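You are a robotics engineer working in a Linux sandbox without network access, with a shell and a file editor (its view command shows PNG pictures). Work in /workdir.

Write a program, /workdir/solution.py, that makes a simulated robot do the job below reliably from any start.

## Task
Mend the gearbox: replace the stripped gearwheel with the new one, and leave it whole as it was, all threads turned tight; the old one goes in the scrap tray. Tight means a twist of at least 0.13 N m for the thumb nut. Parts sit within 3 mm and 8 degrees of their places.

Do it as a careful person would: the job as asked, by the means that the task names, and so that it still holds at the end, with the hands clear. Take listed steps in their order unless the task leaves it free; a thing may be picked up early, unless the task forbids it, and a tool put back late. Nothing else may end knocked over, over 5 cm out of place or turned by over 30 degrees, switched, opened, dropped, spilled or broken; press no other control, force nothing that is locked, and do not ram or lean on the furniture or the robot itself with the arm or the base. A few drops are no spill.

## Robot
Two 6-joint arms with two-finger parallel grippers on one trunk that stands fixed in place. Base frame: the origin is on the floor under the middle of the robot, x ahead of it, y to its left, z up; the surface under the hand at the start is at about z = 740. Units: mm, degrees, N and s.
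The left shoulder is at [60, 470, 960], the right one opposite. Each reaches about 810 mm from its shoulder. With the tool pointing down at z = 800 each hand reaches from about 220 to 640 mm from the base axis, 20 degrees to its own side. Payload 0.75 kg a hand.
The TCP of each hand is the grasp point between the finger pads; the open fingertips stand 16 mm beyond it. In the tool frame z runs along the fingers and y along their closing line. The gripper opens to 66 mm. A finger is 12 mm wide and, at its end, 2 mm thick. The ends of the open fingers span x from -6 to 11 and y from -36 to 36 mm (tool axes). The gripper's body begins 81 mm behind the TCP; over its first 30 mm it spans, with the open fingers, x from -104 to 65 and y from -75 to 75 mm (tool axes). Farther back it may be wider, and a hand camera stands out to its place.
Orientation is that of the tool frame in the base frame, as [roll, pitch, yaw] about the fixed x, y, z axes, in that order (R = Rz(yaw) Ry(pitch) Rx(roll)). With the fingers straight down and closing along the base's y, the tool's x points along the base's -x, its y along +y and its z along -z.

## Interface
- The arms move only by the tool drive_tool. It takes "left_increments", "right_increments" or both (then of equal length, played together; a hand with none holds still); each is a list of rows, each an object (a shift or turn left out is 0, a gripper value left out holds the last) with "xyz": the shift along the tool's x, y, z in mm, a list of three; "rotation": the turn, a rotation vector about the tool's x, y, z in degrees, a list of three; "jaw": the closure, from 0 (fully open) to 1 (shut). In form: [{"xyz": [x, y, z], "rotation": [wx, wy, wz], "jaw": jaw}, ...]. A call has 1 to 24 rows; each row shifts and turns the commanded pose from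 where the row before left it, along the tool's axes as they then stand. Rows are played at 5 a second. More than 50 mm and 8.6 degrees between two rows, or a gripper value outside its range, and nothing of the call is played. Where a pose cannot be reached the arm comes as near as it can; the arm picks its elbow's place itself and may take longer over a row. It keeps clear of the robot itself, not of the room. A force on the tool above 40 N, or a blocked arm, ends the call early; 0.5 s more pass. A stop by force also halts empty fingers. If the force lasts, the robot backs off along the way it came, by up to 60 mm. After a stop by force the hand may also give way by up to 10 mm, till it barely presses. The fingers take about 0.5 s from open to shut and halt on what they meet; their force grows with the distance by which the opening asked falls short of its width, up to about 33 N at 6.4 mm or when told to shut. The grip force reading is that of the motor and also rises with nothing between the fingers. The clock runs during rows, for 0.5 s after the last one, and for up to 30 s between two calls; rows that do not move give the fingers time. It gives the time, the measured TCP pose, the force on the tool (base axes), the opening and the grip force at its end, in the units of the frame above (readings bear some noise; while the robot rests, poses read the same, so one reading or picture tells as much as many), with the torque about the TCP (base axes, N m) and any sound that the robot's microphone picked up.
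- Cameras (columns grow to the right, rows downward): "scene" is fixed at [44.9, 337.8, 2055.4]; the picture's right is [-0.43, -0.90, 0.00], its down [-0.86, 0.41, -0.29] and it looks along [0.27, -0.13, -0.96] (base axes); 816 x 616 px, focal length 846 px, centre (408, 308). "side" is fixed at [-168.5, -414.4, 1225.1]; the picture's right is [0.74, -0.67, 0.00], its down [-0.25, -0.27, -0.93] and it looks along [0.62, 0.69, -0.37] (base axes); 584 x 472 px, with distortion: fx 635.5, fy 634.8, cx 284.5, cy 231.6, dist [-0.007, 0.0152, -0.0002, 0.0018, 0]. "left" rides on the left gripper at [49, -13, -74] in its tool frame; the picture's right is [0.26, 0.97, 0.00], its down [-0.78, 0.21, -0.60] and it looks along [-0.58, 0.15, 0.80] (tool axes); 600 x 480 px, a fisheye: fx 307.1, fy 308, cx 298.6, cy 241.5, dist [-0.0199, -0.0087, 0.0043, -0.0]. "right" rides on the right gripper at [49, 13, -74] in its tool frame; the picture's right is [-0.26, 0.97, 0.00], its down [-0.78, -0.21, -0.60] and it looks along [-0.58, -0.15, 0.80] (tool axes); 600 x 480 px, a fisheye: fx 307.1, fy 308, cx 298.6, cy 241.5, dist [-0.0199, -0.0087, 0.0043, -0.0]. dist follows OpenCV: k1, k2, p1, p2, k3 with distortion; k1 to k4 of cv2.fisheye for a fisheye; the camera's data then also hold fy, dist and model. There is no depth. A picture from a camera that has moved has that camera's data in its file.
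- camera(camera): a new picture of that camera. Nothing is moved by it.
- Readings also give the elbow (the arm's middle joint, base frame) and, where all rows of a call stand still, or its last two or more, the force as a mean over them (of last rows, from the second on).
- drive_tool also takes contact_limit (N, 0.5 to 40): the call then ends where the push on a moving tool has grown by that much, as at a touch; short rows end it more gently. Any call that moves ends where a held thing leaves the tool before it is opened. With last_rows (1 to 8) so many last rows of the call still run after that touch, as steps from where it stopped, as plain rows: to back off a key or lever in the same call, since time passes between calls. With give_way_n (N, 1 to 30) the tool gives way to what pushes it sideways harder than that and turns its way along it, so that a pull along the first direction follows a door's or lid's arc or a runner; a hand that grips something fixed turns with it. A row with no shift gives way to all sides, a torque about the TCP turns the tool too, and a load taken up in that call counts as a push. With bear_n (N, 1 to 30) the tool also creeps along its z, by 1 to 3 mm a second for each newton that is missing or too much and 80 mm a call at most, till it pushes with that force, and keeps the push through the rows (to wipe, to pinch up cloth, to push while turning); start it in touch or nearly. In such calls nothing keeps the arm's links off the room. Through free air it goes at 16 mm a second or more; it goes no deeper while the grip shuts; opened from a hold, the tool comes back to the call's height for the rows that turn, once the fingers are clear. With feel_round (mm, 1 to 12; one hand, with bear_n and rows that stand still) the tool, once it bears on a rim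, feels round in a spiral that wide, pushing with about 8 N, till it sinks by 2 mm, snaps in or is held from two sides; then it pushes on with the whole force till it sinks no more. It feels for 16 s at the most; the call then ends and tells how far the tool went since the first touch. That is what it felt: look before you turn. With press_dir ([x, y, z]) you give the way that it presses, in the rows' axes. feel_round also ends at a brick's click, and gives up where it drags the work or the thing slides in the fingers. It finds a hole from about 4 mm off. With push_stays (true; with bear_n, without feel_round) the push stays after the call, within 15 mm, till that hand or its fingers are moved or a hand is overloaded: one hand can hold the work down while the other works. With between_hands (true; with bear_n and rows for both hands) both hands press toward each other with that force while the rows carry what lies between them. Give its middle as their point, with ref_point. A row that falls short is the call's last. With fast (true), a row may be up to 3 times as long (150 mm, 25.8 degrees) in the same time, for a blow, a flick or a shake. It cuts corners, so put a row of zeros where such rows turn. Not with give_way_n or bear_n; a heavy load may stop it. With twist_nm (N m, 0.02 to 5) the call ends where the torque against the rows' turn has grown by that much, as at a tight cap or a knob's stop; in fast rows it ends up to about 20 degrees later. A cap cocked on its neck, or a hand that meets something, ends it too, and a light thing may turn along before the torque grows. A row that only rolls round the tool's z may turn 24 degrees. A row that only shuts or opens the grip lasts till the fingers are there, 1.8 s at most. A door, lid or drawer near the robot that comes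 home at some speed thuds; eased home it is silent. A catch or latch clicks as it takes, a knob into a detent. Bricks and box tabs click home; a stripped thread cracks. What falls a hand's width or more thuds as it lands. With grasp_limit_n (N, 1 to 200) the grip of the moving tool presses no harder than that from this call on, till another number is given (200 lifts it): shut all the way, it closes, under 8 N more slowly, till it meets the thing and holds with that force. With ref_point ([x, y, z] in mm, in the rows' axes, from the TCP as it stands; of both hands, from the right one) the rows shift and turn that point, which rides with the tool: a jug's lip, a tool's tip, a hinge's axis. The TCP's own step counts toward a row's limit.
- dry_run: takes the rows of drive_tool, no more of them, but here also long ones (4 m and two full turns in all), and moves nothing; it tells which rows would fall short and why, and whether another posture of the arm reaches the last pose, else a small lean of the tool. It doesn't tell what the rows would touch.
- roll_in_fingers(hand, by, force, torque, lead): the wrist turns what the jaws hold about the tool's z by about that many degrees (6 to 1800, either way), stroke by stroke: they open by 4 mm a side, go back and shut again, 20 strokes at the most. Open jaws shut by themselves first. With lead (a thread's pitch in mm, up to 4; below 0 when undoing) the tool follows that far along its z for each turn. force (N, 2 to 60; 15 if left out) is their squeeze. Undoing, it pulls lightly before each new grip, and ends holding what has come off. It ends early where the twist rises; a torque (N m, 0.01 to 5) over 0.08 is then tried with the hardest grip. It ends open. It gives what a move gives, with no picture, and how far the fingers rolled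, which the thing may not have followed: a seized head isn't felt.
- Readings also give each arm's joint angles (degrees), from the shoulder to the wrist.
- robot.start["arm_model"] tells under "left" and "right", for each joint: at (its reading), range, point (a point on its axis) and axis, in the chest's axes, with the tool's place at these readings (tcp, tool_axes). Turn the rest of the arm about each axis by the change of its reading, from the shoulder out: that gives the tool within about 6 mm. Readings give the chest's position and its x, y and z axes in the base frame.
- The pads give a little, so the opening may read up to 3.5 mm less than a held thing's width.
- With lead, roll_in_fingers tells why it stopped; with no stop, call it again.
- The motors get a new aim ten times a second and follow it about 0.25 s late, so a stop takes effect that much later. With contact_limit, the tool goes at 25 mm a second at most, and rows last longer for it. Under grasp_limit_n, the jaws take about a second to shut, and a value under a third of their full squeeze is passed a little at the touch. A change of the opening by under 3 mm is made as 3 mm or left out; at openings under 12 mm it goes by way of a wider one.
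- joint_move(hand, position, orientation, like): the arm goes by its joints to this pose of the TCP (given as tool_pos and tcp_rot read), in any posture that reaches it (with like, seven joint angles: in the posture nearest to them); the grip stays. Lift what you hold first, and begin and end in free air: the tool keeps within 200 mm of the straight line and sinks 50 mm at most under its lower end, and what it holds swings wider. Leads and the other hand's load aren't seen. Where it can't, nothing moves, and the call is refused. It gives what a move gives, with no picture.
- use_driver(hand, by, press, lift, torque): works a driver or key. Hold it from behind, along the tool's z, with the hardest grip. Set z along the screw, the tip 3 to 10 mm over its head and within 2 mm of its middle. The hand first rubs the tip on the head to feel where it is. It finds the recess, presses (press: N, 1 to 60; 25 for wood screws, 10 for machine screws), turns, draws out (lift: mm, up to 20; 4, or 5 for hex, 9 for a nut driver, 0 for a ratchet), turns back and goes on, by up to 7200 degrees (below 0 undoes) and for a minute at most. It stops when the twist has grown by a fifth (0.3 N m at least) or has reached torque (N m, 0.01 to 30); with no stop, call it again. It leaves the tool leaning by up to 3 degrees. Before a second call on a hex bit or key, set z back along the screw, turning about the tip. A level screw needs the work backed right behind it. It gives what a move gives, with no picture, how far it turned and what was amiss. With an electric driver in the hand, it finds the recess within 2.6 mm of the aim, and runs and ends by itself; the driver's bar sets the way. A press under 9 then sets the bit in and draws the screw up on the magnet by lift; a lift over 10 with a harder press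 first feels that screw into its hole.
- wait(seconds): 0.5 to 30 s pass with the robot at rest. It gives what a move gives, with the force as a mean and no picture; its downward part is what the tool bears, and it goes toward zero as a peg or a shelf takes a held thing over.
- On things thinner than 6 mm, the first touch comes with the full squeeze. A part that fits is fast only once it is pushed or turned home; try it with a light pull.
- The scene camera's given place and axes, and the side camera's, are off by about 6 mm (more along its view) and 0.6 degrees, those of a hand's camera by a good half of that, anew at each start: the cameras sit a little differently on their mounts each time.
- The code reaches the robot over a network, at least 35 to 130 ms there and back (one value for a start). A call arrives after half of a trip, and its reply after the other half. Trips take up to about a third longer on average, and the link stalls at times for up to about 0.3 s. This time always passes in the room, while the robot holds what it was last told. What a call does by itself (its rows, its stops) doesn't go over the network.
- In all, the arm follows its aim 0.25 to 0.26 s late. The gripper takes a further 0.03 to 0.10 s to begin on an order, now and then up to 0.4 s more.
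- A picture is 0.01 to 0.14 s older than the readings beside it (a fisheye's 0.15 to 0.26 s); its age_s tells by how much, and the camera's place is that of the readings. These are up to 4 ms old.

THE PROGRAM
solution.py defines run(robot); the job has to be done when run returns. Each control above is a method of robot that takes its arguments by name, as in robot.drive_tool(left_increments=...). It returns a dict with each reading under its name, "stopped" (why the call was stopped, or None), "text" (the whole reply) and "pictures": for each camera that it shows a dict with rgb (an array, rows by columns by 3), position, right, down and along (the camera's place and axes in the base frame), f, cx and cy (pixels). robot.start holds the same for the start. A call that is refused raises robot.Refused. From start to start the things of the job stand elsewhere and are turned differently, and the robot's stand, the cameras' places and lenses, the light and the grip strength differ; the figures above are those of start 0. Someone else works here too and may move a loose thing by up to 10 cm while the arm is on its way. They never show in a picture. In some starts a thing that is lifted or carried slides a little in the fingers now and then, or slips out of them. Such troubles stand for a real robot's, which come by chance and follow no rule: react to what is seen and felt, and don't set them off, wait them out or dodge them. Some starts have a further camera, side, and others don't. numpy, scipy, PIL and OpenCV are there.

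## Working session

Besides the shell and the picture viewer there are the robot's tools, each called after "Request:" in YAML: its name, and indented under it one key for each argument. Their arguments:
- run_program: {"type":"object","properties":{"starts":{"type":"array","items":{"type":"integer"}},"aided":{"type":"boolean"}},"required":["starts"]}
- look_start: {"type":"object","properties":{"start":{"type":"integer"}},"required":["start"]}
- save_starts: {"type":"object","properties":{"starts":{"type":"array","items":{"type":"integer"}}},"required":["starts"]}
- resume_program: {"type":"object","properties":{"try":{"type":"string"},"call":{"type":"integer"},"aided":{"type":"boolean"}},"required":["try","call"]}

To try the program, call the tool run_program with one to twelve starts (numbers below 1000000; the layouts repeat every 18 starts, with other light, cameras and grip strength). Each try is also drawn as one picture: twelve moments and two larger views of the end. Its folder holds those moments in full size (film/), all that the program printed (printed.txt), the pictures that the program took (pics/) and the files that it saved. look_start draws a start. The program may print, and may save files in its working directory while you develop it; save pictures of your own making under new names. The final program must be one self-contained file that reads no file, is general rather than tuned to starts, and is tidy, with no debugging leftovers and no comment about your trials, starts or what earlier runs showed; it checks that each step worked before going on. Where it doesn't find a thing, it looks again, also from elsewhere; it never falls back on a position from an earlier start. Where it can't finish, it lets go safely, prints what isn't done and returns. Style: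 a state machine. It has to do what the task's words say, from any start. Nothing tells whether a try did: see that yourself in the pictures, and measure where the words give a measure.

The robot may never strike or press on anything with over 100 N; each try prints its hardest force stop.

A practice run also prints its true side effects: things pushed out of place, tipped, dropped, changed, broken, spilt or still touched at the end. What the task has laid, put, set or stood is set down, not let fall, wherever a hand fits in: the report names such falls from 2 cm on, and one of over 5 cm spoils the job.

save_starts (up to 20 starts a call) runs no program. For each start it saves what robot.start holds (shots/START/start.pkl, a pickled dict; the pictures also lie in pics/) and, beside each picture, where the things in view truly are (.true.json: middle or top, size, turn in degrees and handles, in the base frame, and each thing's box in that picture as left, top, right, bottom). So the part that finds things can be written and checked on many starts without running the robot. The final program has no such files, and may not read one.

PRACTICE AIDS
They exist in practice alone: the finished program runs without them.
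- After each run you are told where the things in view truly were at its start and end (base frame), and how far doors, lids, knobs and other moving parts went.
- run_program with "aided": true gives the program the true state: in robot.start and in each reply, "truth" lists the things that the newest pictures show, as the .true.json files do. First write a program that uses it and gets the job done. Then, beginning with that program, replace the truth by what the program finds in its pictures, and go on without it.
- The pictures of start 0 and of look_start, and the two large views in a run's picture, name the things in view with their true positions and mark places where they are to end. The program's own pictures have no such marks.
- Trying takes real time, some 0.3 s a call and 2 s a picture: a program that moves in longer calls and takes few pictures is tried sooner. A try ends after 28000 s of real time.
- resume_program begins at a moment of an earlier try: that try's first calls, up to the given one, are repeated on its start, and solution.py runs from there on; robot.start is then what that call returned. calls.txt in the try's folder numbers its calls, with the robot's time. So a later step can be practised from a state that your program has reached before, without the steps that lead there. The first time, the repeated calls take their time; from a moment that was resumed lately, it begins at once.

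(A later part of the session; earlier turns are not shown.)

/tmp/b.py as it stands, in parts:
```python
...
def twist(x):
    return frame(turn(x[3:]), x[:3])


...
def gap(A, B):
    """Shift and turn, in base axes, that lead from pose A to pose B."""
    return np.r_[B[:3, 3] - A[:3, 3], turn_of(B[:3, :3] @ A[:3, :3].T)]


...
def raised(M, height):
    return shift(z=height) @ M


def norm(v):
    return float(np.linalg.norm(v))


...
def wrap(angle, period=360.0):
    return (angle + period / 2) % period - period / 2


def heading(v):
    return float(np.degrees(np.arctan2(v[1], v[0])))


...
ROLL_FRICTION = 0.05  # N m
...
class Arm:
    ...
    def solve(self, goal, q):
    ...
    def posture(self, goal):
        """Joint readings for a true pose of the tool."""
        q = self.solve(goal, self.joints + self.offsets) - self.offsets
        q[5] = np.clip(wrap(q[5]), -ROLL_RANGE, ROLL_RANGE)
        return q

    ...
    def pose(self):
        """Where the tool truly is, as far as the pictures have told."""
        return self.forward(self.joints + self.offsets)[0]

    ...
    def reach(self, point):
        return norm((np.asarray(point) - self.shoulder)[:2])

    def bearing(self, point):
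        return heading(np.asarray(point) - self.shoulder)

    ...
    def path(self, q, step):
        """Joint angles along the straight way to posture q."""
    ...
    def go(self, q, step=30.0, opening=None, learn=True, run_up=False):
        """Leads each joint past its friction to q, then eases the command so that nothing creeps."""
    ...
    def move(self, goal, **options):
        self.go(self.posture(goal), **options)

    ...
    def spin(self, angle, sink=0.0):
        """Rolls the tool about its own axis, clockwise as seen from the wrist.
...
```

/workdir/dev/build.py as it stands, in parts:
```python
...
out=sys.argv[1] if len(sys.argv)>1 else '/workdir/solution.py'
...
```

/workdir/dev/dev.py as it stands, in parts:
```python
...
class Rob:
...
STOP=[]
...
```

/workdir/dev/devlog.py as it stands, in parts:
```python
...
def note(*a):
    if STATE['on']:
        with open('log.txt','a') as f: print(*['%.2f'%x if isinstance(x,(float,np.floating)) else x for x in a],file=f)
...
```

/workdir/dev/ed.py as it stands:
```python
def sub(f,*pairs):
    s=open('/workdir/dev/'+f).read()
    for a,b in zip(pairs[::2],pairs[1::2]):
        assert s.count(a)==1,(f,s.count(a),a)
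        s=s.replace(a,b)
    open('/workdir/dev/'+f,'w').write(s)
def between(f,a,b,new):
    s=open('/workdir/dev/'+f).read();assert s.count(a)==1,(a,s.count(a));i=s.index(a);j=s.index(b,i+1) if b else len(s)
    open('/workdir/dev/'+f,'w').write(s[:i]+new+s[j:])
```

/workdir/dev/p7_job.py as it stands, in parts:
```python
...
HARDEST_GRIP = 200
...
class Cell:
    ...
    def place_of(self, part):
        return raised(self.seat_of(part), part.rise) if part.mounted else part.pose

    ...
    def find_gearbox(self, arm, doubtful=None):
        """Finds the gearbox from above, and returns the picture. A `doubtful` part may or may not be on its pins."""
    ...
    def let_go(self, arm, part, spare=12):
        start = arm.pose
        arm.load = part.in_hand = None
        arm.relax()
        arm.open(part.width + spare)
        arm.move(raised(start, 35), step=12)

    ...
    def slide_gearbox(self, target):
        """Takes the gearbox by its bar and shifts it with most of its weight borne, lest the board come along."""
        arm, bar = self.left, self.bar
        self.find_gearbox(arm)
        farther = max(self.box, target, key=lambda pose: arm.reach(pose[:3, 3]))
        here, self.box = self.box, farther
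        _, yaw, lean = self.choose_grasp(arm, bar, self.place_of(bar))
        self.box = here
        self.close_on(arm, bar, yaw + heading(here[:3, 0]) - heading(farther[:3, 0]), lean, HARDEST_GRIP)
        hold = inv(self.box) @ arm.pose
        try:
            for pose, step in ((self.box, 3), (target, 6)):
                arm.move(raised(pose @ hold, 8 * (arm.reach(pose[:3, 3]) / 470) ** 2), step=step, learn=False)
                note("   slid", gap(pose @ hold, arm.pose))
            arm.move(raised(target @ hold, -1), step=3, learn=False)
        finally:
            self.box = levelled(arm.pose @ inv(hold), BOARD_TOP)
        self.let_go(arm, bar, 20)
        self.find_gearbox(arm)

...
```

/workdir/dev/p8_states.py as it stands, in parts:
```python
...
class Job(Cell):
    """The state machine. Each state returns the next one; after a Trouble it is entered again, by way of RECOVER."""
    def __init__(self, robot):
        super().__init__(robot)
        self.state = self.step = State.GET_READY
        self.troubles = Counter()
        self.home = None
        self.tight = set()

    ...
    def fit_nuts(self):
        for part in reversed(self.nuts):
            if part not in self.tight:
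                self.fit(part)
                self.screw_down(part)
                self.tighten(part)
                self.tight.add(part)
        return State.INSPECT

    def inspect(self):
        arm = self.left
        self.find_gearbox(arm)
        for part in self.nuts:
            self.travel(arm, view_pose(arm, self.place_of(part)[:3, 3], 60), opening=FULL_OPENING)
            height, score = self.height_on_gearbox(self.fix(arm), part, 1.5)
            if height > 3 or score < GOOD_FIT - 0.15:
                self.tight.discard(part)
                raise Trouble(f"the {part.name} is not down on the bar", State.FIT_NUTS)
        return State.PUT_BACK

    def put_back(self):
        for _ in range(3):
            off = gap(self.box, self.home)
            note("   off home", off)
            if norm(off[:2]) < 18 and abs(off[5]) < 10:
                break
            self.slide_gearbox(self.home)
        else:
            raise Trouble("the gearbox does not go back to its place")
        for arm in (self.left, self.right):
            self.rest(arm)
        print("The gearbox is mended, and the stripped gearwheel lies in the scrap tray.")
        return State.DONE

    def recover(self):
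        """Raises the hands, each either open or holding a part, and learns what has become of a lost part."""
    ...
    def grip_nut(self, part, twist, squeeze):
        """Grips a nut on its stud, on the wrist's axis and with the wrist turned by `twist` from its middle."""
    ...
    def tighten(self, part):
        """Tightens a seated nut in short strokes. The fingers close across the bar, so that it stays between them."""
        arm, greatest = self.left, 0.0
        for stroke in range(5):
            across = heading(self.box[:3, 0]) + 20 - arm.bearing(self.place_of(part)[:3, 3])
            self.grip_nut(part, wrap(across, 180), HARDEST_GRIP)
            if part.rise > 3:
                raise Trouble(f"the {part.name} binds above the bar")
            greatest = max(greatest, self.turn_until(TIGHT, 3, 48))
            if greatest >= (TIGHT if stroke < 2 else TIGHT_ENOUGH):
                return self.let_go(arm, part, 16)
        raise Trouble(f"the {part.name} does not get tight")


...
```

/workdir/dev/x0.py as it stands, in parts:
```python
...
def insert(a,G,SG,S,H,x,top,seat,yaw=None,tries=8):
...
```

```bash
cd /workdir/runs; for d in 047_*; do echo $d; grep -h SLIDE $d/log.txt | sed 's/SLIDE //; s/  */ /g' | cut -c1-150; done
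```

```text
047_start10
False 8 reach 528>510 lean 0 board 0.00 z0 0.45 [800. 0.] end [-7.56 -6.53 0.33] [800. 0.] miss [5.18 5.84 1.01]
False 8 reach 511>528 lean 0 board 0.00 z0 0.75 [800. 0.] end [-0.79 5.53 -0.24] [800. 0.] miss [-1.03 -4.26 -0. ]
False 8 reach 526>479 lean 0 board 0.00 z0 0.45 [800. 0.] end [-5.67 -5.35 0.56] [800. 0.] miss [3.34 5.69 0.68]
False 8 reach 480>528 lean 0 board 1.41 z0 0.44 [800. 0.] end [-2.18 4.63 -0.25] [800. 0.] miss [-0.63 -4.43 0.06]
True 8 reach 526>510 lean 0 board 0.00 z0 1.15 [800. 0.] end [-5.23 -2.77 0.42] [800. 0.] miss [2.29 1.23 0.46]
True 8 reach 509>528 lean 0 board 0.00 z0 0.06 [800. 0.] end [-2.46 4.17 0.7 ] [800. 0.] miss [ 0.25 -4.75 -0.08]
True 8 reach 525>479 lean 0 board 0.00 z0 1.56 [801. 1.] end [-6.28 -6.55 0.13] [800. 0.] miss [4.52 6.89 1.18]
True 8 reach 480>528 lean 0 board 1.41 z0 0.46 [800. 1.] end [-3.15 3.19 0.4 ] [800. 1.] miss [ 0.4 -2.87 0.04]
True 6 reach 526>510 lean 0 board 0.00 z0 0.87 [800. 0.] end [-6.59 -4.67 0.24] [800. 0.] miss [5.49 4.4 0.74]
True 6 reach 510>528 lean 0 board 0.00 z0 0.87 [800. 0.] end [0.31 3.55 0.02] [800. 0.] miss [-2.11 -4.58 -0.13]
True 6 reach 527>479 lean 0 board 0.00 z0 0.67 [800. 0.] end [-7.14 -8.66 0.45] [799. 0.] miss [5.31 9.04 1.49]
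True 6 reach 481>528 lean 0 board 0.00 z0 0.07 [800. 0.] end [ 1.23 6.79 -0.23] [800. 0.] miss [-3.04 -6.77 -0.6 ]
True 0 reach 526>510 lean 0 board 1.41 z0 -0.00 [799. 0.] end [-4.6 -9.58 0.09] [800. 0.] miss [2.96 9.03 0.52]
True 0 reach 514>528 lean 0 board 1.41 z0 -0.09 [799. 0.] end [1.68 6.03 0.01] [799. 0.] miss [-3.89 -6.61 -0.43]
True 0 reach 526>479 lean 0 board 1.00 z0 0.00 [799. 0.] end [ -8.14 -12.79 0.33] [800. 0.] miss [ 6.88 13.49 1.57]
True 0 reach 483>528 lean 0 board 2.00 z0 0.00 [799. 0.] end [ 8.77 12.28 -0.21] [799. 0.] miss [-10.26 -12.4 -0.67]
True 8 reach 526>510 lean 0 board 0.00 z0 0.55 [800. 0.] end [-2.79 0.45 0.32] [800. 0.] miss [ 0.52 -1.48 -0.08]
True 8 reach 509>528 lean 0 board 1.00 z0 0.16 [800. 0.] end [-2.61 3.76 0.3 ] [800. 0.] miss [ 0.06 -3.01 -0.05]
True 8 reach 526>479 lean 0 board 0.00 z0 0.75 [800. 0.] end [-6.07 -3.63 0.32] [800. 0.] miss [3.57 3.03 0.62]
True 8 reach 478>528 lean 0 board 0.00 z0 0.15 [800. 0.] end [-2.54 4.1 1.47] [801. 0.] miss [ 1.58 -3.9 -0. ]
047_start12
False 8 reach 505>486 lean 0 board 0.00 z0 1.62 [801. 0.] end [-7.34 -5.39 0.4 ] [800. 0.] miss [4.62 5.69 1.1 ]
False 8 reach 488>505 lean 0 board 0.00 z0 0.64 [800. 1.] end [0.11 2.32 0.05] [800. 0.] miss [-2.28 -2.68 -0.24]
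False 8 reach 505>453 lean 0 board 0.00 z0 0.15 [800. 0.] end [-5.31 -4.13 0.08] [799. 0.] miss [3.43 4.14 0.33]
False 8 reach 454>505 lean 0 board 1.00 z0 0.94 [800. 1.] end [0.04 6.65 0.46] [800. 0.] miss [-2.13 -6.38 -0.71]
True 8 reach 502>486 lean 0 board 0.00 z0 0.37 [800. 0.] end [-5.53 -1.14 0.28] [800. 0.] miss [3.89 1.37 0.41]
True 8 reach 485>505 lean 0 board 0.00 z0 1.00 [800. 1.] end [-0.76 4.18 0.67] [800. 0.] miss [-1.17 -3.43 0.01]
True 8 reach 504>453 lean 0 board 0.00 z0 1.06 [800. 0.] end [-4.49 -2.89 0.42] [800. 0.] miss [2.1 3.86 0.64]
True 8 reach 455>505 lean 0 board 2.24 z0 0.44 [800. 0.] end [0.33 7.38 0.52] [799. 0.] miss [-2.92 -6.28 -0.19]
True 6 reach 503>486 lean 0 board 0.00 z0 0.43 [800. 0.] end [-4.85 -2.65 0.48] [800. 0.] miss [2.74 2.83 0.73]
True 6 reach 486>505 lean 0 board 0.00 z0 0.50 [800. 0.] end [-1.51 4.22 0.33] [800. 0.] miss [-1.13 -4.09 0.04]
True 6 reach 503>453 lean 0 board 0.00 z0 0.39 [800. 0.] end [-4.01 -3.86 0.2 ] [800. 0.] miss [2.64 5.15 0.59]
True 6 reach 455>505 lean 0 board 0.00 z0 -0.05 [800. 0.] end [ 0.98 4.72 -0.11] [800. 0.] miss [-3.36 -4.91 -0.07]
True 0 reach 504>486 lean 0 board 1.00 z0 0.00 [799. 0.] end [-3.96 -7.94 0.07] [800. 0.] miss [3.27 4.78 0.93]
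True 0 reach 488>505 lean 0 board 2.24 z0 0.00 [799. 0.] end [ 3.86 5.83 -0.43] [799. 0.] miss [-5.6 -6.28 -0.33]
True 0 reach 504>453 lean 0 board 0.00 z0 0.00 [799. 0.] end [-4.85 -5.64 0.12] [799. 0.] miss [2.64 6.5 0.7 ]
True 0 reach 456>505 lean 0 board 2.00 z0 0.00 [800. 0.] end [10.55 13.89 -0.56] [799. 0.] miss [-13.65 -12.39 -1.01]
True 8 reach 505>486 lean 0 board 0.00 z0 1.34 [800. 0.] end [-1.37 0.88 0.38] [800. 0.] miss [-0.49 -0.9 0.37]
True 8 reach 486>505 lean 0 board 1.00 z0 0.29 [800. 0.] end [-1.81 3.8 0.44] [800. 0.] miss [-1.72 -2.51 -0.09]
True 8 reach 504>453 lean 0 board 0.00 z0 0.76 [800. 0.] end [-6.03 -4.41 0.72] [800. 0.] miss [4.08 3.62 0.33]
True 8 reach 453>505 lean 0 board 1.00 z0 1.49 [801. 0.] end [-2.76 5.34 1.09] [800. 1.] miss [ 2.15 -4.16 -0.52]
047_start16
False 8 reach 483>463 lean 0 board 1.00 z0 0.68 [800. 0.] end [-7.29 -2.87 0.51] [800. 0.] miss [5.73 3.64 1.04]
False 8 reach 463>483 lean 0 board 1.00 z0 0.90 [800. 1.] end [-2.56 5.95 0.61] [800. 0.] miss [-0.36 -3.77 0.3 ]
False 8 reach 480>429 lean 0 board 0.00 z0 1.20 [800. 1.] end [-6.68 -4.48 0.4 ] [799. 0.] miss [4.47 5.09 0.5 ]
False 8 reach 429>483 lean 0 board 1.41 z0 0.48 [800. 0.] end [-1.84 1.91 -0.43] [800. 0.] miss [-0.03 -1.18 0.18]
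True 8 reach 482>463 lean 0 board 0.00 z0 0.77 [800. 1.] end [-4.14 -0.17 0.32] [800. 0.] miss [-0.03 -1.51 0.5 ]
True 8 reach 462>483 lean 0 board 0.00 z0 0.66 [800. 0.] end [-1.97 3.5 0.35] [800. 0.] miss [ 0.55 -2.35 -0.25]
True 8 reach 481>429 lean 0 board 0.00 z0 0.98 [800. 1.] end [-2.47 0.39 0.66] [800. 0.] miss [0.29 0.17 0.45]
True 8 reach 428>483 lean 0 board 0.00 z0 0.37 [800. 0.] end [-0.94 3.82 0.25] [800. 0.] miss [-0.07 -3.97 -0.25]
True 6 reach 480>463 lean 0 board 0.00 z0 0.47 [800. 0.] end [-5.3 -5.43 0.18] [799. 0.] miss [3.84 6.72 0.72]
True 6 reach 465>483 lean 0 board 0.00 z0 0.45 [800. 0.] end [ 0.19 3.63 -0.15] [799. 0.] miss [-1.88 -2.67 -0.2 ]
True 6 reach 482>429 lean 0 board 0.00 z0 0.17 [800. 0.] end [-5.26 -4.16 0.69] [799. 0.] miss [3.83 3.97 0.7 ]
True 6 reach 430>483 lean 0 board 0.00 z0 0.16 [800. 0.] end [-1.34 4.56 -0.14] [800. 0.] miss [-0.34 -2.95 -0.09]
True 0 reach 481>463 lean 0 board 1.00 z0 0.01 [799. 0.] end [-5.08 -9.26 0.14] [800. 0.] miss [4.58 6.67 1.4 ]
True 0 reach 467>483 lean 0 board 4.47 z0 0.00 [799. 0.] end [ 1.32 6.72 -0.32] [799. 0.] miss [-3.37 -5.77 0.47]
True 0 reach 481>429 lean 0 board 2.00 z0 0.00 [799. 0.] end [ -6.65 -10.57 0.38] [800. 0.] miss [ 5.11 10.2 1.2 ]
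True 0 reach 433>483 lean 0 board 49.73 z0 0.10 [799. 0.] end [ 6.79 10.78 -0.69] [799. 0.] miss [-9.11 -8.99 0.61]
True 8 reach 481>463 lean 0 board 0.00 z0 0.37 [800. 0.] end [-1.62 -1.44 0.28] [799. 0.] miss [-0.75 2.44 0.26]
True 8 reach 466>483 lean 0 board 1.00 z0 0.06 [799. 0.] end [-2.09 4.05 0.75] [800. 0.] miss [ 0.41 -2.63 0. ]
True 8 reach 481>429 lean 0 board 0.00 z0 0.08 [800. 0.] end [-4.32 -1.23 0.56] [800. 0.] miss [3.27 0.93 0.72]
True 8 reach 428>483 lean 0 board 0.00 z0 0.25 [800. 0.] end [-1.39 4.45 1.25] [801. 0.] miss [-0.91 -3.87 0.12]
047_start17
False 8 reach 384>367 lean 0 board 0.00 z0 0.01 [800. 0.] end [-4.45 -2.71 -0.15] [799. 0.] miss [2.66 2.55 0.89]
False 8 reach 367>384 lean 0 board 0.00 z0 0.10 [800. 0.] end [-1.52 4.99 -0.05] [800. 0.] miss [ 1.06 -4.42 -0.34]
False 8 reach 381>364 lean 0 board 0.00 z0 0.32 [800. 0.] end [-5.07 -3.53 -0.16] [799. 0.] miss [3.35 3.35 0.58]
False 8 reach 364>384 lean 0 board 0.00 z0 -0.18 [800. 0.] end [-1.25 3.96 -0.24] [800. 0.] miss [ 0.4 -4.18 -0.74]
True 8 reach 381>367 lean 0 board 0.00 z0 0.21 [800. 0.] end [-2.83 1. 0.33] [800. 0.] miss [ 1.88 -0.76 0.16]
True 8 reach 365>384 lean 0 board 0.00 z0 0.31 [800. 0.] end [0.42 4.9 0.18] [800. 0.] miss [-0.83 -3.37 -0.44]
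True 8 reach 382>364 lean 0 board 1.00 z0 0.20 [800. 1.] end [-3.25 -0.46 -0.16] [800. 0.] miss [2.31 0.62 0.32]
True 8 reach 362>384 lean 0 board 1.00 z0 0.51 [800. 0.] end [0.87 5.28 0.54] [800. 0.] miss [ 0.57 -3.2 -0.43]
True 6 reach 382>367 lean 0 board 1.00 z0 0.35 [800. 0.] end [-4.25 -4.73 0.28] [800. 0.] miss [2.74 5.43 0.59]
True 6 reach 368>384 lean 0 board 1.00 z0 0.02 [800. 0.] end [-0.12 4.26 -0.21] [800. 0.] miss [-1.05 -4.45 -0.62]
True 6 reach 382>364 lean 0 board 0.00 z0 0.13 [800. 0.] end [-2.03 0.02 0.07] [800. 0.] miss [ 0.96 -0.82 0.04]
True 6 reach 362>384 lean 0 board 0.00 z0 0.15 [800. 0.] end [-2.37 3.49 0.16] [800. 0.] miss [ 2.12 -3.35 -0.44]
True 0 reach 380>367 lean 0 board 0.00 z0 -0.00 [800. 0.] end [-4.33 -7.83 0.06] [799. 0.] miss [3.11 7.68 0.61]
True 0 reach 370>384 lean 0 board 0.00 z0 0.00 [799. 0.] end [ 1.17 7.92 -0.12] [800. 0.] miss [-2.22 -8.35 -0.84]
True 0 reach 380>364 lean 0 board 0.00 z0 -0.00 [799. 0.] end [-3.97 -7.05 0.26] [800. 0.] miss [2.67 6.04 0.47]
True 0 reach 366>384 lean 0 board 1.41 z0 -0.00 [799. 0.] end [ 2.95 8.39 -0.21] [799. 0.] miss [-3.66 -8.84 -0.7 ]
True 8 reach 381>367 lean 0 board 0.00 z0 0.62 [800. 0.] end [-1.93 -0.79 0.18] [800. 0.] miss [1.27 0.4 0.35]
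True 8 reach 367>384 lean 0 board 0.00 z0 0.31 [800. 0.] end [-2.83 2.37 0.86] [800. 0.] miss [ 1.64 -2.53 -0.06]
True 8 reach 381>364 lean 0 board 0.00 z0 -0.01 [800. 0.] end [-4.95 -3.49 0.06] [800. 0.] miss [3.49 1.46 0.55]
True 8 reach 362>384 lean 0 board 0.00 z0 0.34 [800. 0.] end [-1.19 3.01 0.67] [800. 0.] miss [-0.11 -3.32 -0.26]
047_start2
False 8 reach 529>509 lean 0 board 0.00 z0 1.27 [801. 1.] end [-2.98 2.2 0.38] [800. 0.] miss [ 2.12 -2.49 0.4 ]
False 8 reach 505>530 lean 0 board 0.00 z0 0.46 [800. 0.] end [-0.68 4.56 0.27] [799. 0.] miss [-0.31 -3.34 -0.35]
False 8 reach 526>473 lean 0 board 0.00 z0 0.79 [800. 0.] end [-6.57 -3.06 0.12] [800. 0.] miss [5.91 3.07 0.63]
False 8 reach 472>530 lean 0 board 1.00 z0 0.57 [800. 0.] end [-2.31 4.59 0.47] [800. 0.] miss [ 0.55 -3.85 -0.22]
True 8 reach 526>509 lean 0 board 0.00 z0 0.56 [800. 0.] end [-6.26 -2.17 0.54] [800. 0.] miss [ 0.44 -2.72 0.05]
True 8 reach 506>530 lean 0 board 1.00 z0 0.87 [800. 0.] end [-1.58 4.3 0.03] [800. 0.] miss [ 0.39 -4.17 -0.38]
True 8 reach 526>473 lean 0 board 0.00 z0 2.36 [802. 1.] end [-5.58 -2.69 0.02] [800. 0.] miss [3.62 2.56 0.61]
True 8 reach 473>530 lean 0 board 0.00 z0 0.94 [800. 0.] end [-0.84 3.95 0.83] [800. 0.] miss [-0.73 -4.12 -0.5 ]
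True 6 reach 526>509 lean 0 board 0.00 z0 0.46 [800. 0.] end [-7.03 -5.58 0.1 ] [800. 0.] miss [4.42 4.24 0.84]
True 6 reach 510>530 lean 0 board 0.00 z0 0.85 [800. 0.] end [-0.13 3.77 -0.07] [799. 0.] miss [-1.43 -3.71 -0.4 ]
True 6 reach 527>473 lean 0 board 0.00 z0 0.78 [800. 0.] end [-7.52 -4.91 0.08] [800. 0.] miss [3.04 3.06 0.73]
True 6 reach 474>530 lean 0 board 1.00 z0 0.03 [800. 0.] end [-2.16 3.58 0.13] [800. 0.] miss [ 0.19 -1.89 -0.16]
True 0 reach 527>509 lean 0 board 1.00 z0 0.00 [799. 0.] end [-6.91 -8.13 0.01] [799. 0.] miss [5.89 4.34 1.23]
True 0 reach 509>530 lean 0 board 3.61 z0 -0.01 [799. 0.] end [ 0.25 4.48 -0.38] [799. 0.] miss [-1.99 -4.28 0.43]
True 0 reach 527>473 lean 0 board 0.00 z0 0.10 [799. 0.] end [-7.48 -9.2 0.22] [799. 0.] miss [5.21 9.02 1.3 ]
True 0 reach 477>530 lean 0 board 50.92 z0 -0.00 [799. 0.] end [ 8.05 9.59 -0.05] [799. 0.] miss [-9.24 -9.05 -0.05]
True 8 reach 527>509 lean 0 board 0.00 z0 0.68 [800. 0.] end [-2.43 1.28 0.4 ] [800. 0.] miss [ 0.46 -1.69 0.56]
True 8 reach 507>530 lean 0 board 1.00 z0 0.47 [800. 0.] end [-0.98 4.07 1.62] [801. 0.] miss [-0.65 -4.61 -0.21]
True 8 reach 526>473 lean 0 board 1.00 z0 1.35 [801. 1.] end [-6.22 -2.94 0.05] [799. 0.] miss [3.81 3.58 0.87]
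True 8 reach 473>530 lean 0 board 1.00 z0 1.52 [801. 0.] end [-1.9 4.21 1.35] [800. 1.] miss [ 0.22 -3.85 -0.27]
047_start7
False 8 reach 469>447 lean 0 board 0.00 z0 0.27 [800. 0.] end [-6.26 -3.91 0.07] [800. 0.] miss [4.36 3.57 0.83]
False 8 reach 449>466 lean 0 board 2.24 z0 0.85 [800. 0.] end [-2.01 4.77 0.87] [800. 0.] miss [-0.76 -2.39 0.18]
False 8 reach 465>416 lean 0 board 0.00 z0 0.44 [800. 0.] end [-5.62 -3.35 0.2 ] [799. 0.] miss [4.35 2.58 0.89]
False 8 reach 415>466 lean 0 board 1.00 z0 0.46 [800. 0.] end [-1.04 3.82 -0. ] [799. 0.] miss [-1.38 -3.61 0.08]
True 8 reach 464>447 lean 0 board 0.00 z0 0.66 [800. 0.] end [-5.8 -1.84 0.26] [800. 0.] miss [3.67 1.65 0.31]
True 8 reach 446>466 lean 0 board 1.00 z0 0.16 [800. 0.] end [-3.06 4.04 0.45] [800. 0.] miss [ 0.82 -3.79 0.05]
True 8 reach 462>416 lean 0 board 0.00 z0 0.24 [800. 0.] end [-5.85 -4.27 0.18] [800. 0.] miss [5.44 4.03 0.49]
True 8 reach 415>466 lean 0 board 1.00 z0 0.87 [800. 1.] end [-0.49 5.84 0.42] [800. 0.] miss [-2.13 -4.59 -0.41]
True 6 reach 463>447 lean 0 board 0.00 z0 0.45 [800. 0.] end [-1.29 1.64 0.55] [800. 0.] miss [-0.87 -1.33 0.08]
True 6 reach 445>466 lean 0 board 0.00 z0 0.15 [800. 0.] end [-2.07 3.86 0.03] [800. 0.] miss [ 0.33 -3.31 0.2 ]
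True 6 reach 464>416 lean 0 board 0.00 z0 0.12 [800. 0.] end [-3.45 -3.06 0.18] [800. 0.] miss [3.01 1.94 0.59]
True 6 reach 416>466 lean 0 board 0.00 z0 0.24 [800. 0.] end [-1.34 3.92 0.09] [800. 0.] miss [-0.62 -2.61 -0.27]
True 0 reach 464>447 lean 0 board 0.00 z0 -0.00 [799. 0.] end [-4.72 -8.06 0.07] [800. 0.] miss [3.52 8.5 1.3 ]
True 0 reach 450>466 lean 0 board 11.66 z0 0.00 [799. 0.] end [ 0.57 5.51 -0.57] [799. 0.] miss [-2.31 -5.48 0.85]
True 0 reach 463>416 lean 0 board 0.00 z0 -0.00 [799. 0.] end [-5.49 -9.94 0.2 ] [800. 0.] miss [4.36 7.41 1.13]
True 0 reach 419>466 lean 0 board 50.00 z0 0.00 [799. 0.] end [ 6.4 9.19 -0.12] [799. 0.] miss [-7.54 -8.77 -0.06]
True 8 reach 464>447 lean 0 board 0.00 z0 0.25 [800. 0.] end [-2.98 -1.62 0.26] [800. 0.] miss [1.5 1.2 0.21]
True 8 reach 447>466 lean 0 board 1.00 z0 0.65 [800. 0.] end [-0.04 4.24 0.74] [800. 0.] miss [-0.81 -4.17 -0.3 ]
True 8 reach 462>416 lean 0 board 0.00 z0 1.06 [801. 0.] end [-5.07 -3.74 0.09] [800. 0.] miss [3.37 3.02 0.61]
True 8 reach 417>466 lean 0 board 1.00 z0 1.54 [801. 1.] end [-2.08 3.19 0.67] [800. 1.] miss [ 0.06 -3.38 -0.12]
047_start85
False 8 reach 575>555 lean 6 board 0.00 z0 5.05 [805. 1.] end [-7.58 -2.96 -0.04] [799. 0.] miss [7.4 2.38 1. ]
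False 8 reach 553>576 lean 6 board 0.00 z0 2.24 [802. 1.] end [-1.43 4.79 0.66] [800. 1.] miss [ 3.36 -8.13 0.18]
False 8 reach 566>519 lean 0 board 0.00 z0 2.67 [802. 1.] end [-7.11 -2.93 0.08] [800. 0.] miss [7.82 3.68 1. ]
False 8 reach 518>576 lean 6 board 0.00 z0 0.88 [800. 1.] end [-0.87 5.1 1.21] [801. 2.] miss [ 2.07 -4.5 -0.21]
True 8 reach 571>555 lean 0 board 0.00 z0 4.44 [804. 1.] end [-7.82 -2.99 0.04] [800. 0.] miss [8.33 3.27 1.31]
True 8 reach 553>576 lean 6 board 1.00 z0 3.25 [802. 1.] end [-1.82 4.72 1.75] [801. 1.] miss [ 3.31 -6.84 -0.01]
True 8 reach 568>519 lean 0 board 1.00 z0 3.25 [803. 1.] end [-7. -4.24 0.39] [800. 0.] miss [6.94 4.83 1.3 ]
True 8 reach 519>576 lean 6 board 1.00 z0 0.54 [800. 1.] end [-0.6 5.48 0.9 ] [800. 1.] miss [ 1.16 -3.88 -0.2 ]
True 6 reach 572>555 lean 6 board 0.00 z0 0.56 [800. 1.] end [-5.6 -2.87 -0.01] [799. 0.] miss [5.53 3.63 0.49]
True 6 reach 555>576 lean 6 board 0.00 z0 1.14 [800. 1.] end [-1.16 4.19 0.69] [800. 1.] miss [ 0.97 -5.01 -0.47]
True 6 reach 571>519 lean 0 board 0.00 z0 1.36 [801. 1.] end [-7.1 -4.92 -0.01] [800. 0.] miss [6.21 2.95 1.06]
True 6 reach 518>576 lean 6 board 0.00 z0 0.33 [800. 1.] end [-0.82 4.87 0.98] [800. 1.] miss [ 2.28 -7.69 -0.21]
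True 0 reach 568>555 lean 0 board 0.00 z0 -0.00 [799. 0.] end [-6.92 -6.92 0.28] [800. 0.] miss [4.98 5.37 0.44]
True 0 reach 556>576 lean 6 board 1.00 z0 -0.00 [800. 0.] end [3.98 4.79 0.29] [800. 1.] miss [-1.95 -7.59 -0.61]
True 0 reach 570>519 lean 0 board 0.00 z0 -0.10 [800. 0.] end [-2.3 -1.46 -0.15] [800. 0.] miss [2.18 1.44 0.44]
True 0 reach 519>576 lean 6 board 1.00 z0 -0.00 [800. 0.] end [12.82 12.59 0.54] [800. 1.] miss [-11.66 -12.56 -1.45]
True 8 reach 572>555 lean 6 board 0.00 z0 1.74 [801. 1.] end [-1.28 3.39 0.21] [800. 0.] miss [ 2.23 -2.56 0.04]
True 8 reach 551>576 lean 6 board 0.00 z0 0.66 [800. 1.] end [-0.54 4.38 0.63] [800. 1.] miss [ 2.78 -6.51 0.02]
True 8 reach 569>519 lean 0 board 0.00 z0 2.25 [802. 1.] end [-8.01 -3.84 -0.03] [799. 0.] miss [7.56 3.77 1.19]
True 8 reach 518>576 lean 6 board 0.00 z0 0.85 [800. 1.] end [-0.45 4.98 1.37] [800. 1.] miss [ 2.46 -7.87 -0.18]
047_start87
False 8 reach 519>499 lean 0 board 0.00 z0 0.53 [800. 0.] end [-6.64 -3.32 -0.02] [799. 0.] miss [4.94 3.25 1.13]
False 8 reach 499>519 lean 0 board 1.41 z0 1.02 [800. 1.] end [-1.54 5.03 0.45] [800. 0.] miss [-0.04 -2.76 -0.24]
False 8 reach 517>463 lean 0 board 0.00 z0 1.42 [801. 1.] end [-4.5 -2.28 0.05] [800. 0.] miss [-0.02 -0.39 0.11]
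False 8 reach 462>519 lean 0 board 0.00 z0 1.42 [801. 1.] end [-1.9 4.01 0.38] [800. 0.] miss [ 0.17 -2.93 -0.33]
True 8 reach 516>499 lean 0 board 0.00 z0 0.82 [800. 1.] end [-6.96 -2.47 0.07] [800. 0.] miss [5.41 2.55 0.83]
True 8 reach 497>519 lean 0 board 1.41 z0 1.82 [801. 1.] end [-2.81 3.98 0.97] [800. 1.] miss [ 1.81 -1.93 -0.01]
True 8 reach 516>463 lean 0 board 0.00 z0 0.42 [800. 0.] end [-5.83 -0.74 -0.44] [800. 0.] miss [4.59 1.24 0.33]
True 8 reach 461>519 lean 0 board 1.00 z0 1.21 [801. 1.] end [-0.29 4.42 1.26] [800. 1.] miss [-1.15 -2.39 -0.59]
True 6 reach 518>499 lean 0 board 0.00 z0 1.41 [801. 1.] end [-5.54 -1.87 0.07] [800. 0.] miss [4.66 1.96 0.81]
True 6 reach 498>519 lean 0 board 0.00 z0 0.61 [800. 0.] end [-0.33 4.65 0.65] [800. 1.] miss [ 0.42 -2.81 -0.3 ]
True 6 reach 516>463 lean 0 board 0.00 z0 0.91 [800. 1.] end [-6.62 -1.9 0.09] [800. 0.] miss [4.9 1.42 0.28]
True 6 reach 461>519 lean 0 board 0.00 z0 2.01 [801. 1.] end [0.93 4.27 0.34] [800. 0.] miss [-1.04 -2.65 -0.66]
True 0 reach 518>499 lean 0 board 0.00 z0 0.10 [799. 0.] end [-5.11 -8.63 0.25] [800. 0.] miss [4.29 8.21 0.38]
True 0 reach 504>519 lean 0 board 0.00 z0 -0.00 [800. 0.] end [ 0.63 4.75 -0.15] [799. 0.] miss [-2.54 -3.06 -0.67]
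True 0 reach 518>463 lean 0 board 0.00 z0 -0.10 [800. 0.] end [-7.14 -8.17 -0.21] [799. 0.] miss [5.61 7.77 0.94]
True 0 reach 465>519 lean 0 board 4.47 z0 0.00 [800. 0.] end [ 8.9 11.2 -0.16] [799. 0.] miss [-11.47 -8.81 -0.99]
True 8 reach 518>499 lean 0 board 0.00 z0 2.61 [802. 1.] end [-2.41 1.41 0.17] [799. 0.] miss [ 1.09 -1.01 0.51]
True 8 reach 497>519 lean 0 board 0.00 z0 0.31 [800. 0.] end [-1.82 3.4 0.75] [800. 0.] miss [ 1.46 -2.77 -0.27]
True 8 reach 516>463 lean 0 board 0.00 z0 1.81 [801. 1.] end [-3.96 -0.09 0.06] [800. 0.] miss [ 2.72 -0.07 0.5 ]
True 8 reach 461>519 lean 0 board 0.00 z0 0.52 [800. 0.] end [-0.98 3.14 0.95] [800. 0.] miss [ 0.1 -3. -0.37]
```

```bash
cd /workdir/dev; grep -n "self.tight" p8_states.py; grep -n -A16 "def tighten" p8_states.py; python - <<'E'
from ed import sub
sub('p7_job.py','''lest the board come along."""
        arm, bar = self.left, self.bar
''','''lest the board come along."""
        def bearing_weight(pose):
            return arm.posture(raised(pose @ hold, 8 * (arm.reach(pose[:3, 3]) / 470) ** 2))

        arm, bar = self.left, self.bar
''','''            for pose, step in ((self.box, 3), (target, 6)):
                arm.move(raised(pose @ hold, 8 * (arm.reach(pose[:3, 3]) / 470) ** 2), step=step, learn=False)
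                note("   slid", gap(pose @ hold, arm.pose))
''','''            start = bearing_weight(self.box)
            arm.go(start, step=3, learn=False)
            note("   slid", gap(self.box @ hold, arm.pose))
            arm.go(bearing_weight(target), step=6, learn=False, start=start)
            note("   slid", gap(target @ hold, arm.pose))
''')
sub('p8_states.py','self.tight = set()','self.twists = {}',
'if part not in self.tight:','if part not in self.twists:',
'''                self.tighten(part)
                self.tight.add(part)
''','''                self.twists[part] = self.tighten(part)
''','self.tight.discard(part)','del self.twists[part]',
'''                return self.let_go(arm, part, 16)
''','''                self.let_go(arm, part, 16)
                return greatest
''',
'''"""Tightens a seated nut in short strokes. The fingers close across the bar, so that it stays between them."""''',
'''"""Tightens a seated nut and gives its twist. The fingers close across the bar, so that it stays between them."""''',
'''        print("The gearbox is mended, and the stripped gearwheel lies in the scrap tray.")
''','''        twists = " and ".join(f"{self.twists[part]:.2f}" for part in self.nuts)
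        print(f"The gearbox is mended, its nuts tightened to {twists} N m; the stripped gearwheel is in the scrap tray.")
''')
E
cat >> dev.py <<'E'
# ---- after the job: at what twist does each nut begin to turn?
def verify(robot):
    STOP[:]=[];job=Job(Rob(robot));job.run();arm=job.left
    def angle(part):
        T=job.robot.camera(camera='left').get('truth',[])
        bed=[t for t in T if t['name'] in('gearbox bed','bearing bar')];P=job.place_of(part)[:2,3]
        n=[t for t in T if t['name']=='thumb nut' and norm(np.array(t['centre'][:2])-P)<40]
        return (n[0]['yaw']-bed[0]['yaw'],bed[0]['yaw']) if n and bed else (np.nan,np.nan)
    for part,way in zip(job.nuts,(1,-1)):
        try:
            across=heading(job.box[:3,0])+20*way-arm.bearing(job.place_of(part)[:3,3])
            job.find_gearbox(arm);a0=angle(part)
            job.grip_nut(part,wrap(across,180),HARDEST_GRIP);out=[(0,0,wrap(angle(part)[0]-a0[0]))]
            for k in range(12 if way>0 else 24):
                arm.spin(1.5*way if k<8 else 3*way);lag=arm.clockwise*(arm.solve(arm.aim,arm.joints)-arm.joints)[5]
                l,t=np.array(arm.roll_samples).T;a=angle(part)
                out.append((abs(lag*(l@t)/(l@l))-ROLL_FRICTION,abs(arm.torque),wrap(a[0]-a0[0])))
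                if out[-1][0]>0.27: break
            note('VERIFY',part.name,way,'%.2f'%job.twists[part],' '.join('%.2f/%.2f:%.0f'%o for o in out))
            job.let_go(arm,part,16)
        except Trouble as t: note('VERIFY trouble',t);job.recover()
E
cat > ../solution.py <<'E'
import sys;sys.path.insert(0,'/workdir/dev')
import dev
def run(robot): dev.verify(robot)
E
python -c "import dev"; python build.py /tmp/b.py
```

```text
35:        self.tight = set()
145:            if part not in self.tight:
148:                self.tighten(part)
149:                self.tight.add(part)
159:                self.tight.discard(part)
352:    def tighten(self, part):
353-        """Tightens a seated nut in short strokes. The fingers close across the bar, so that it stays between them."""
354-        arm, greatest = self.left, 0.0
355-        for stroke in range(5):
356-            across = heading(self.box[:3, 0]) + 20 - arm.bearing(self.place_of(part)[:3, 3])
357-            self.grip_nut(part, wrap(across, 180), HARDEST_GRIP)
358-            if part.rise > 3:
359-                raise Trouble(f"the {part.name} binds above the bar")
360-            greatest = max(greatest, self.turn_until(TIGHT, 3, 48))
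361-            if greatest >= (TIGHT if stroke < 2 else TIGHT_ENOUGH):
362-                return self.let_go(arm, part, 16)
363-        raise Trouble(f"the {part.name} does not get tight")
364-
365-
366-def run(robot):
367-    Job(robot).run()
/tmp/b.py 1984 lines
```

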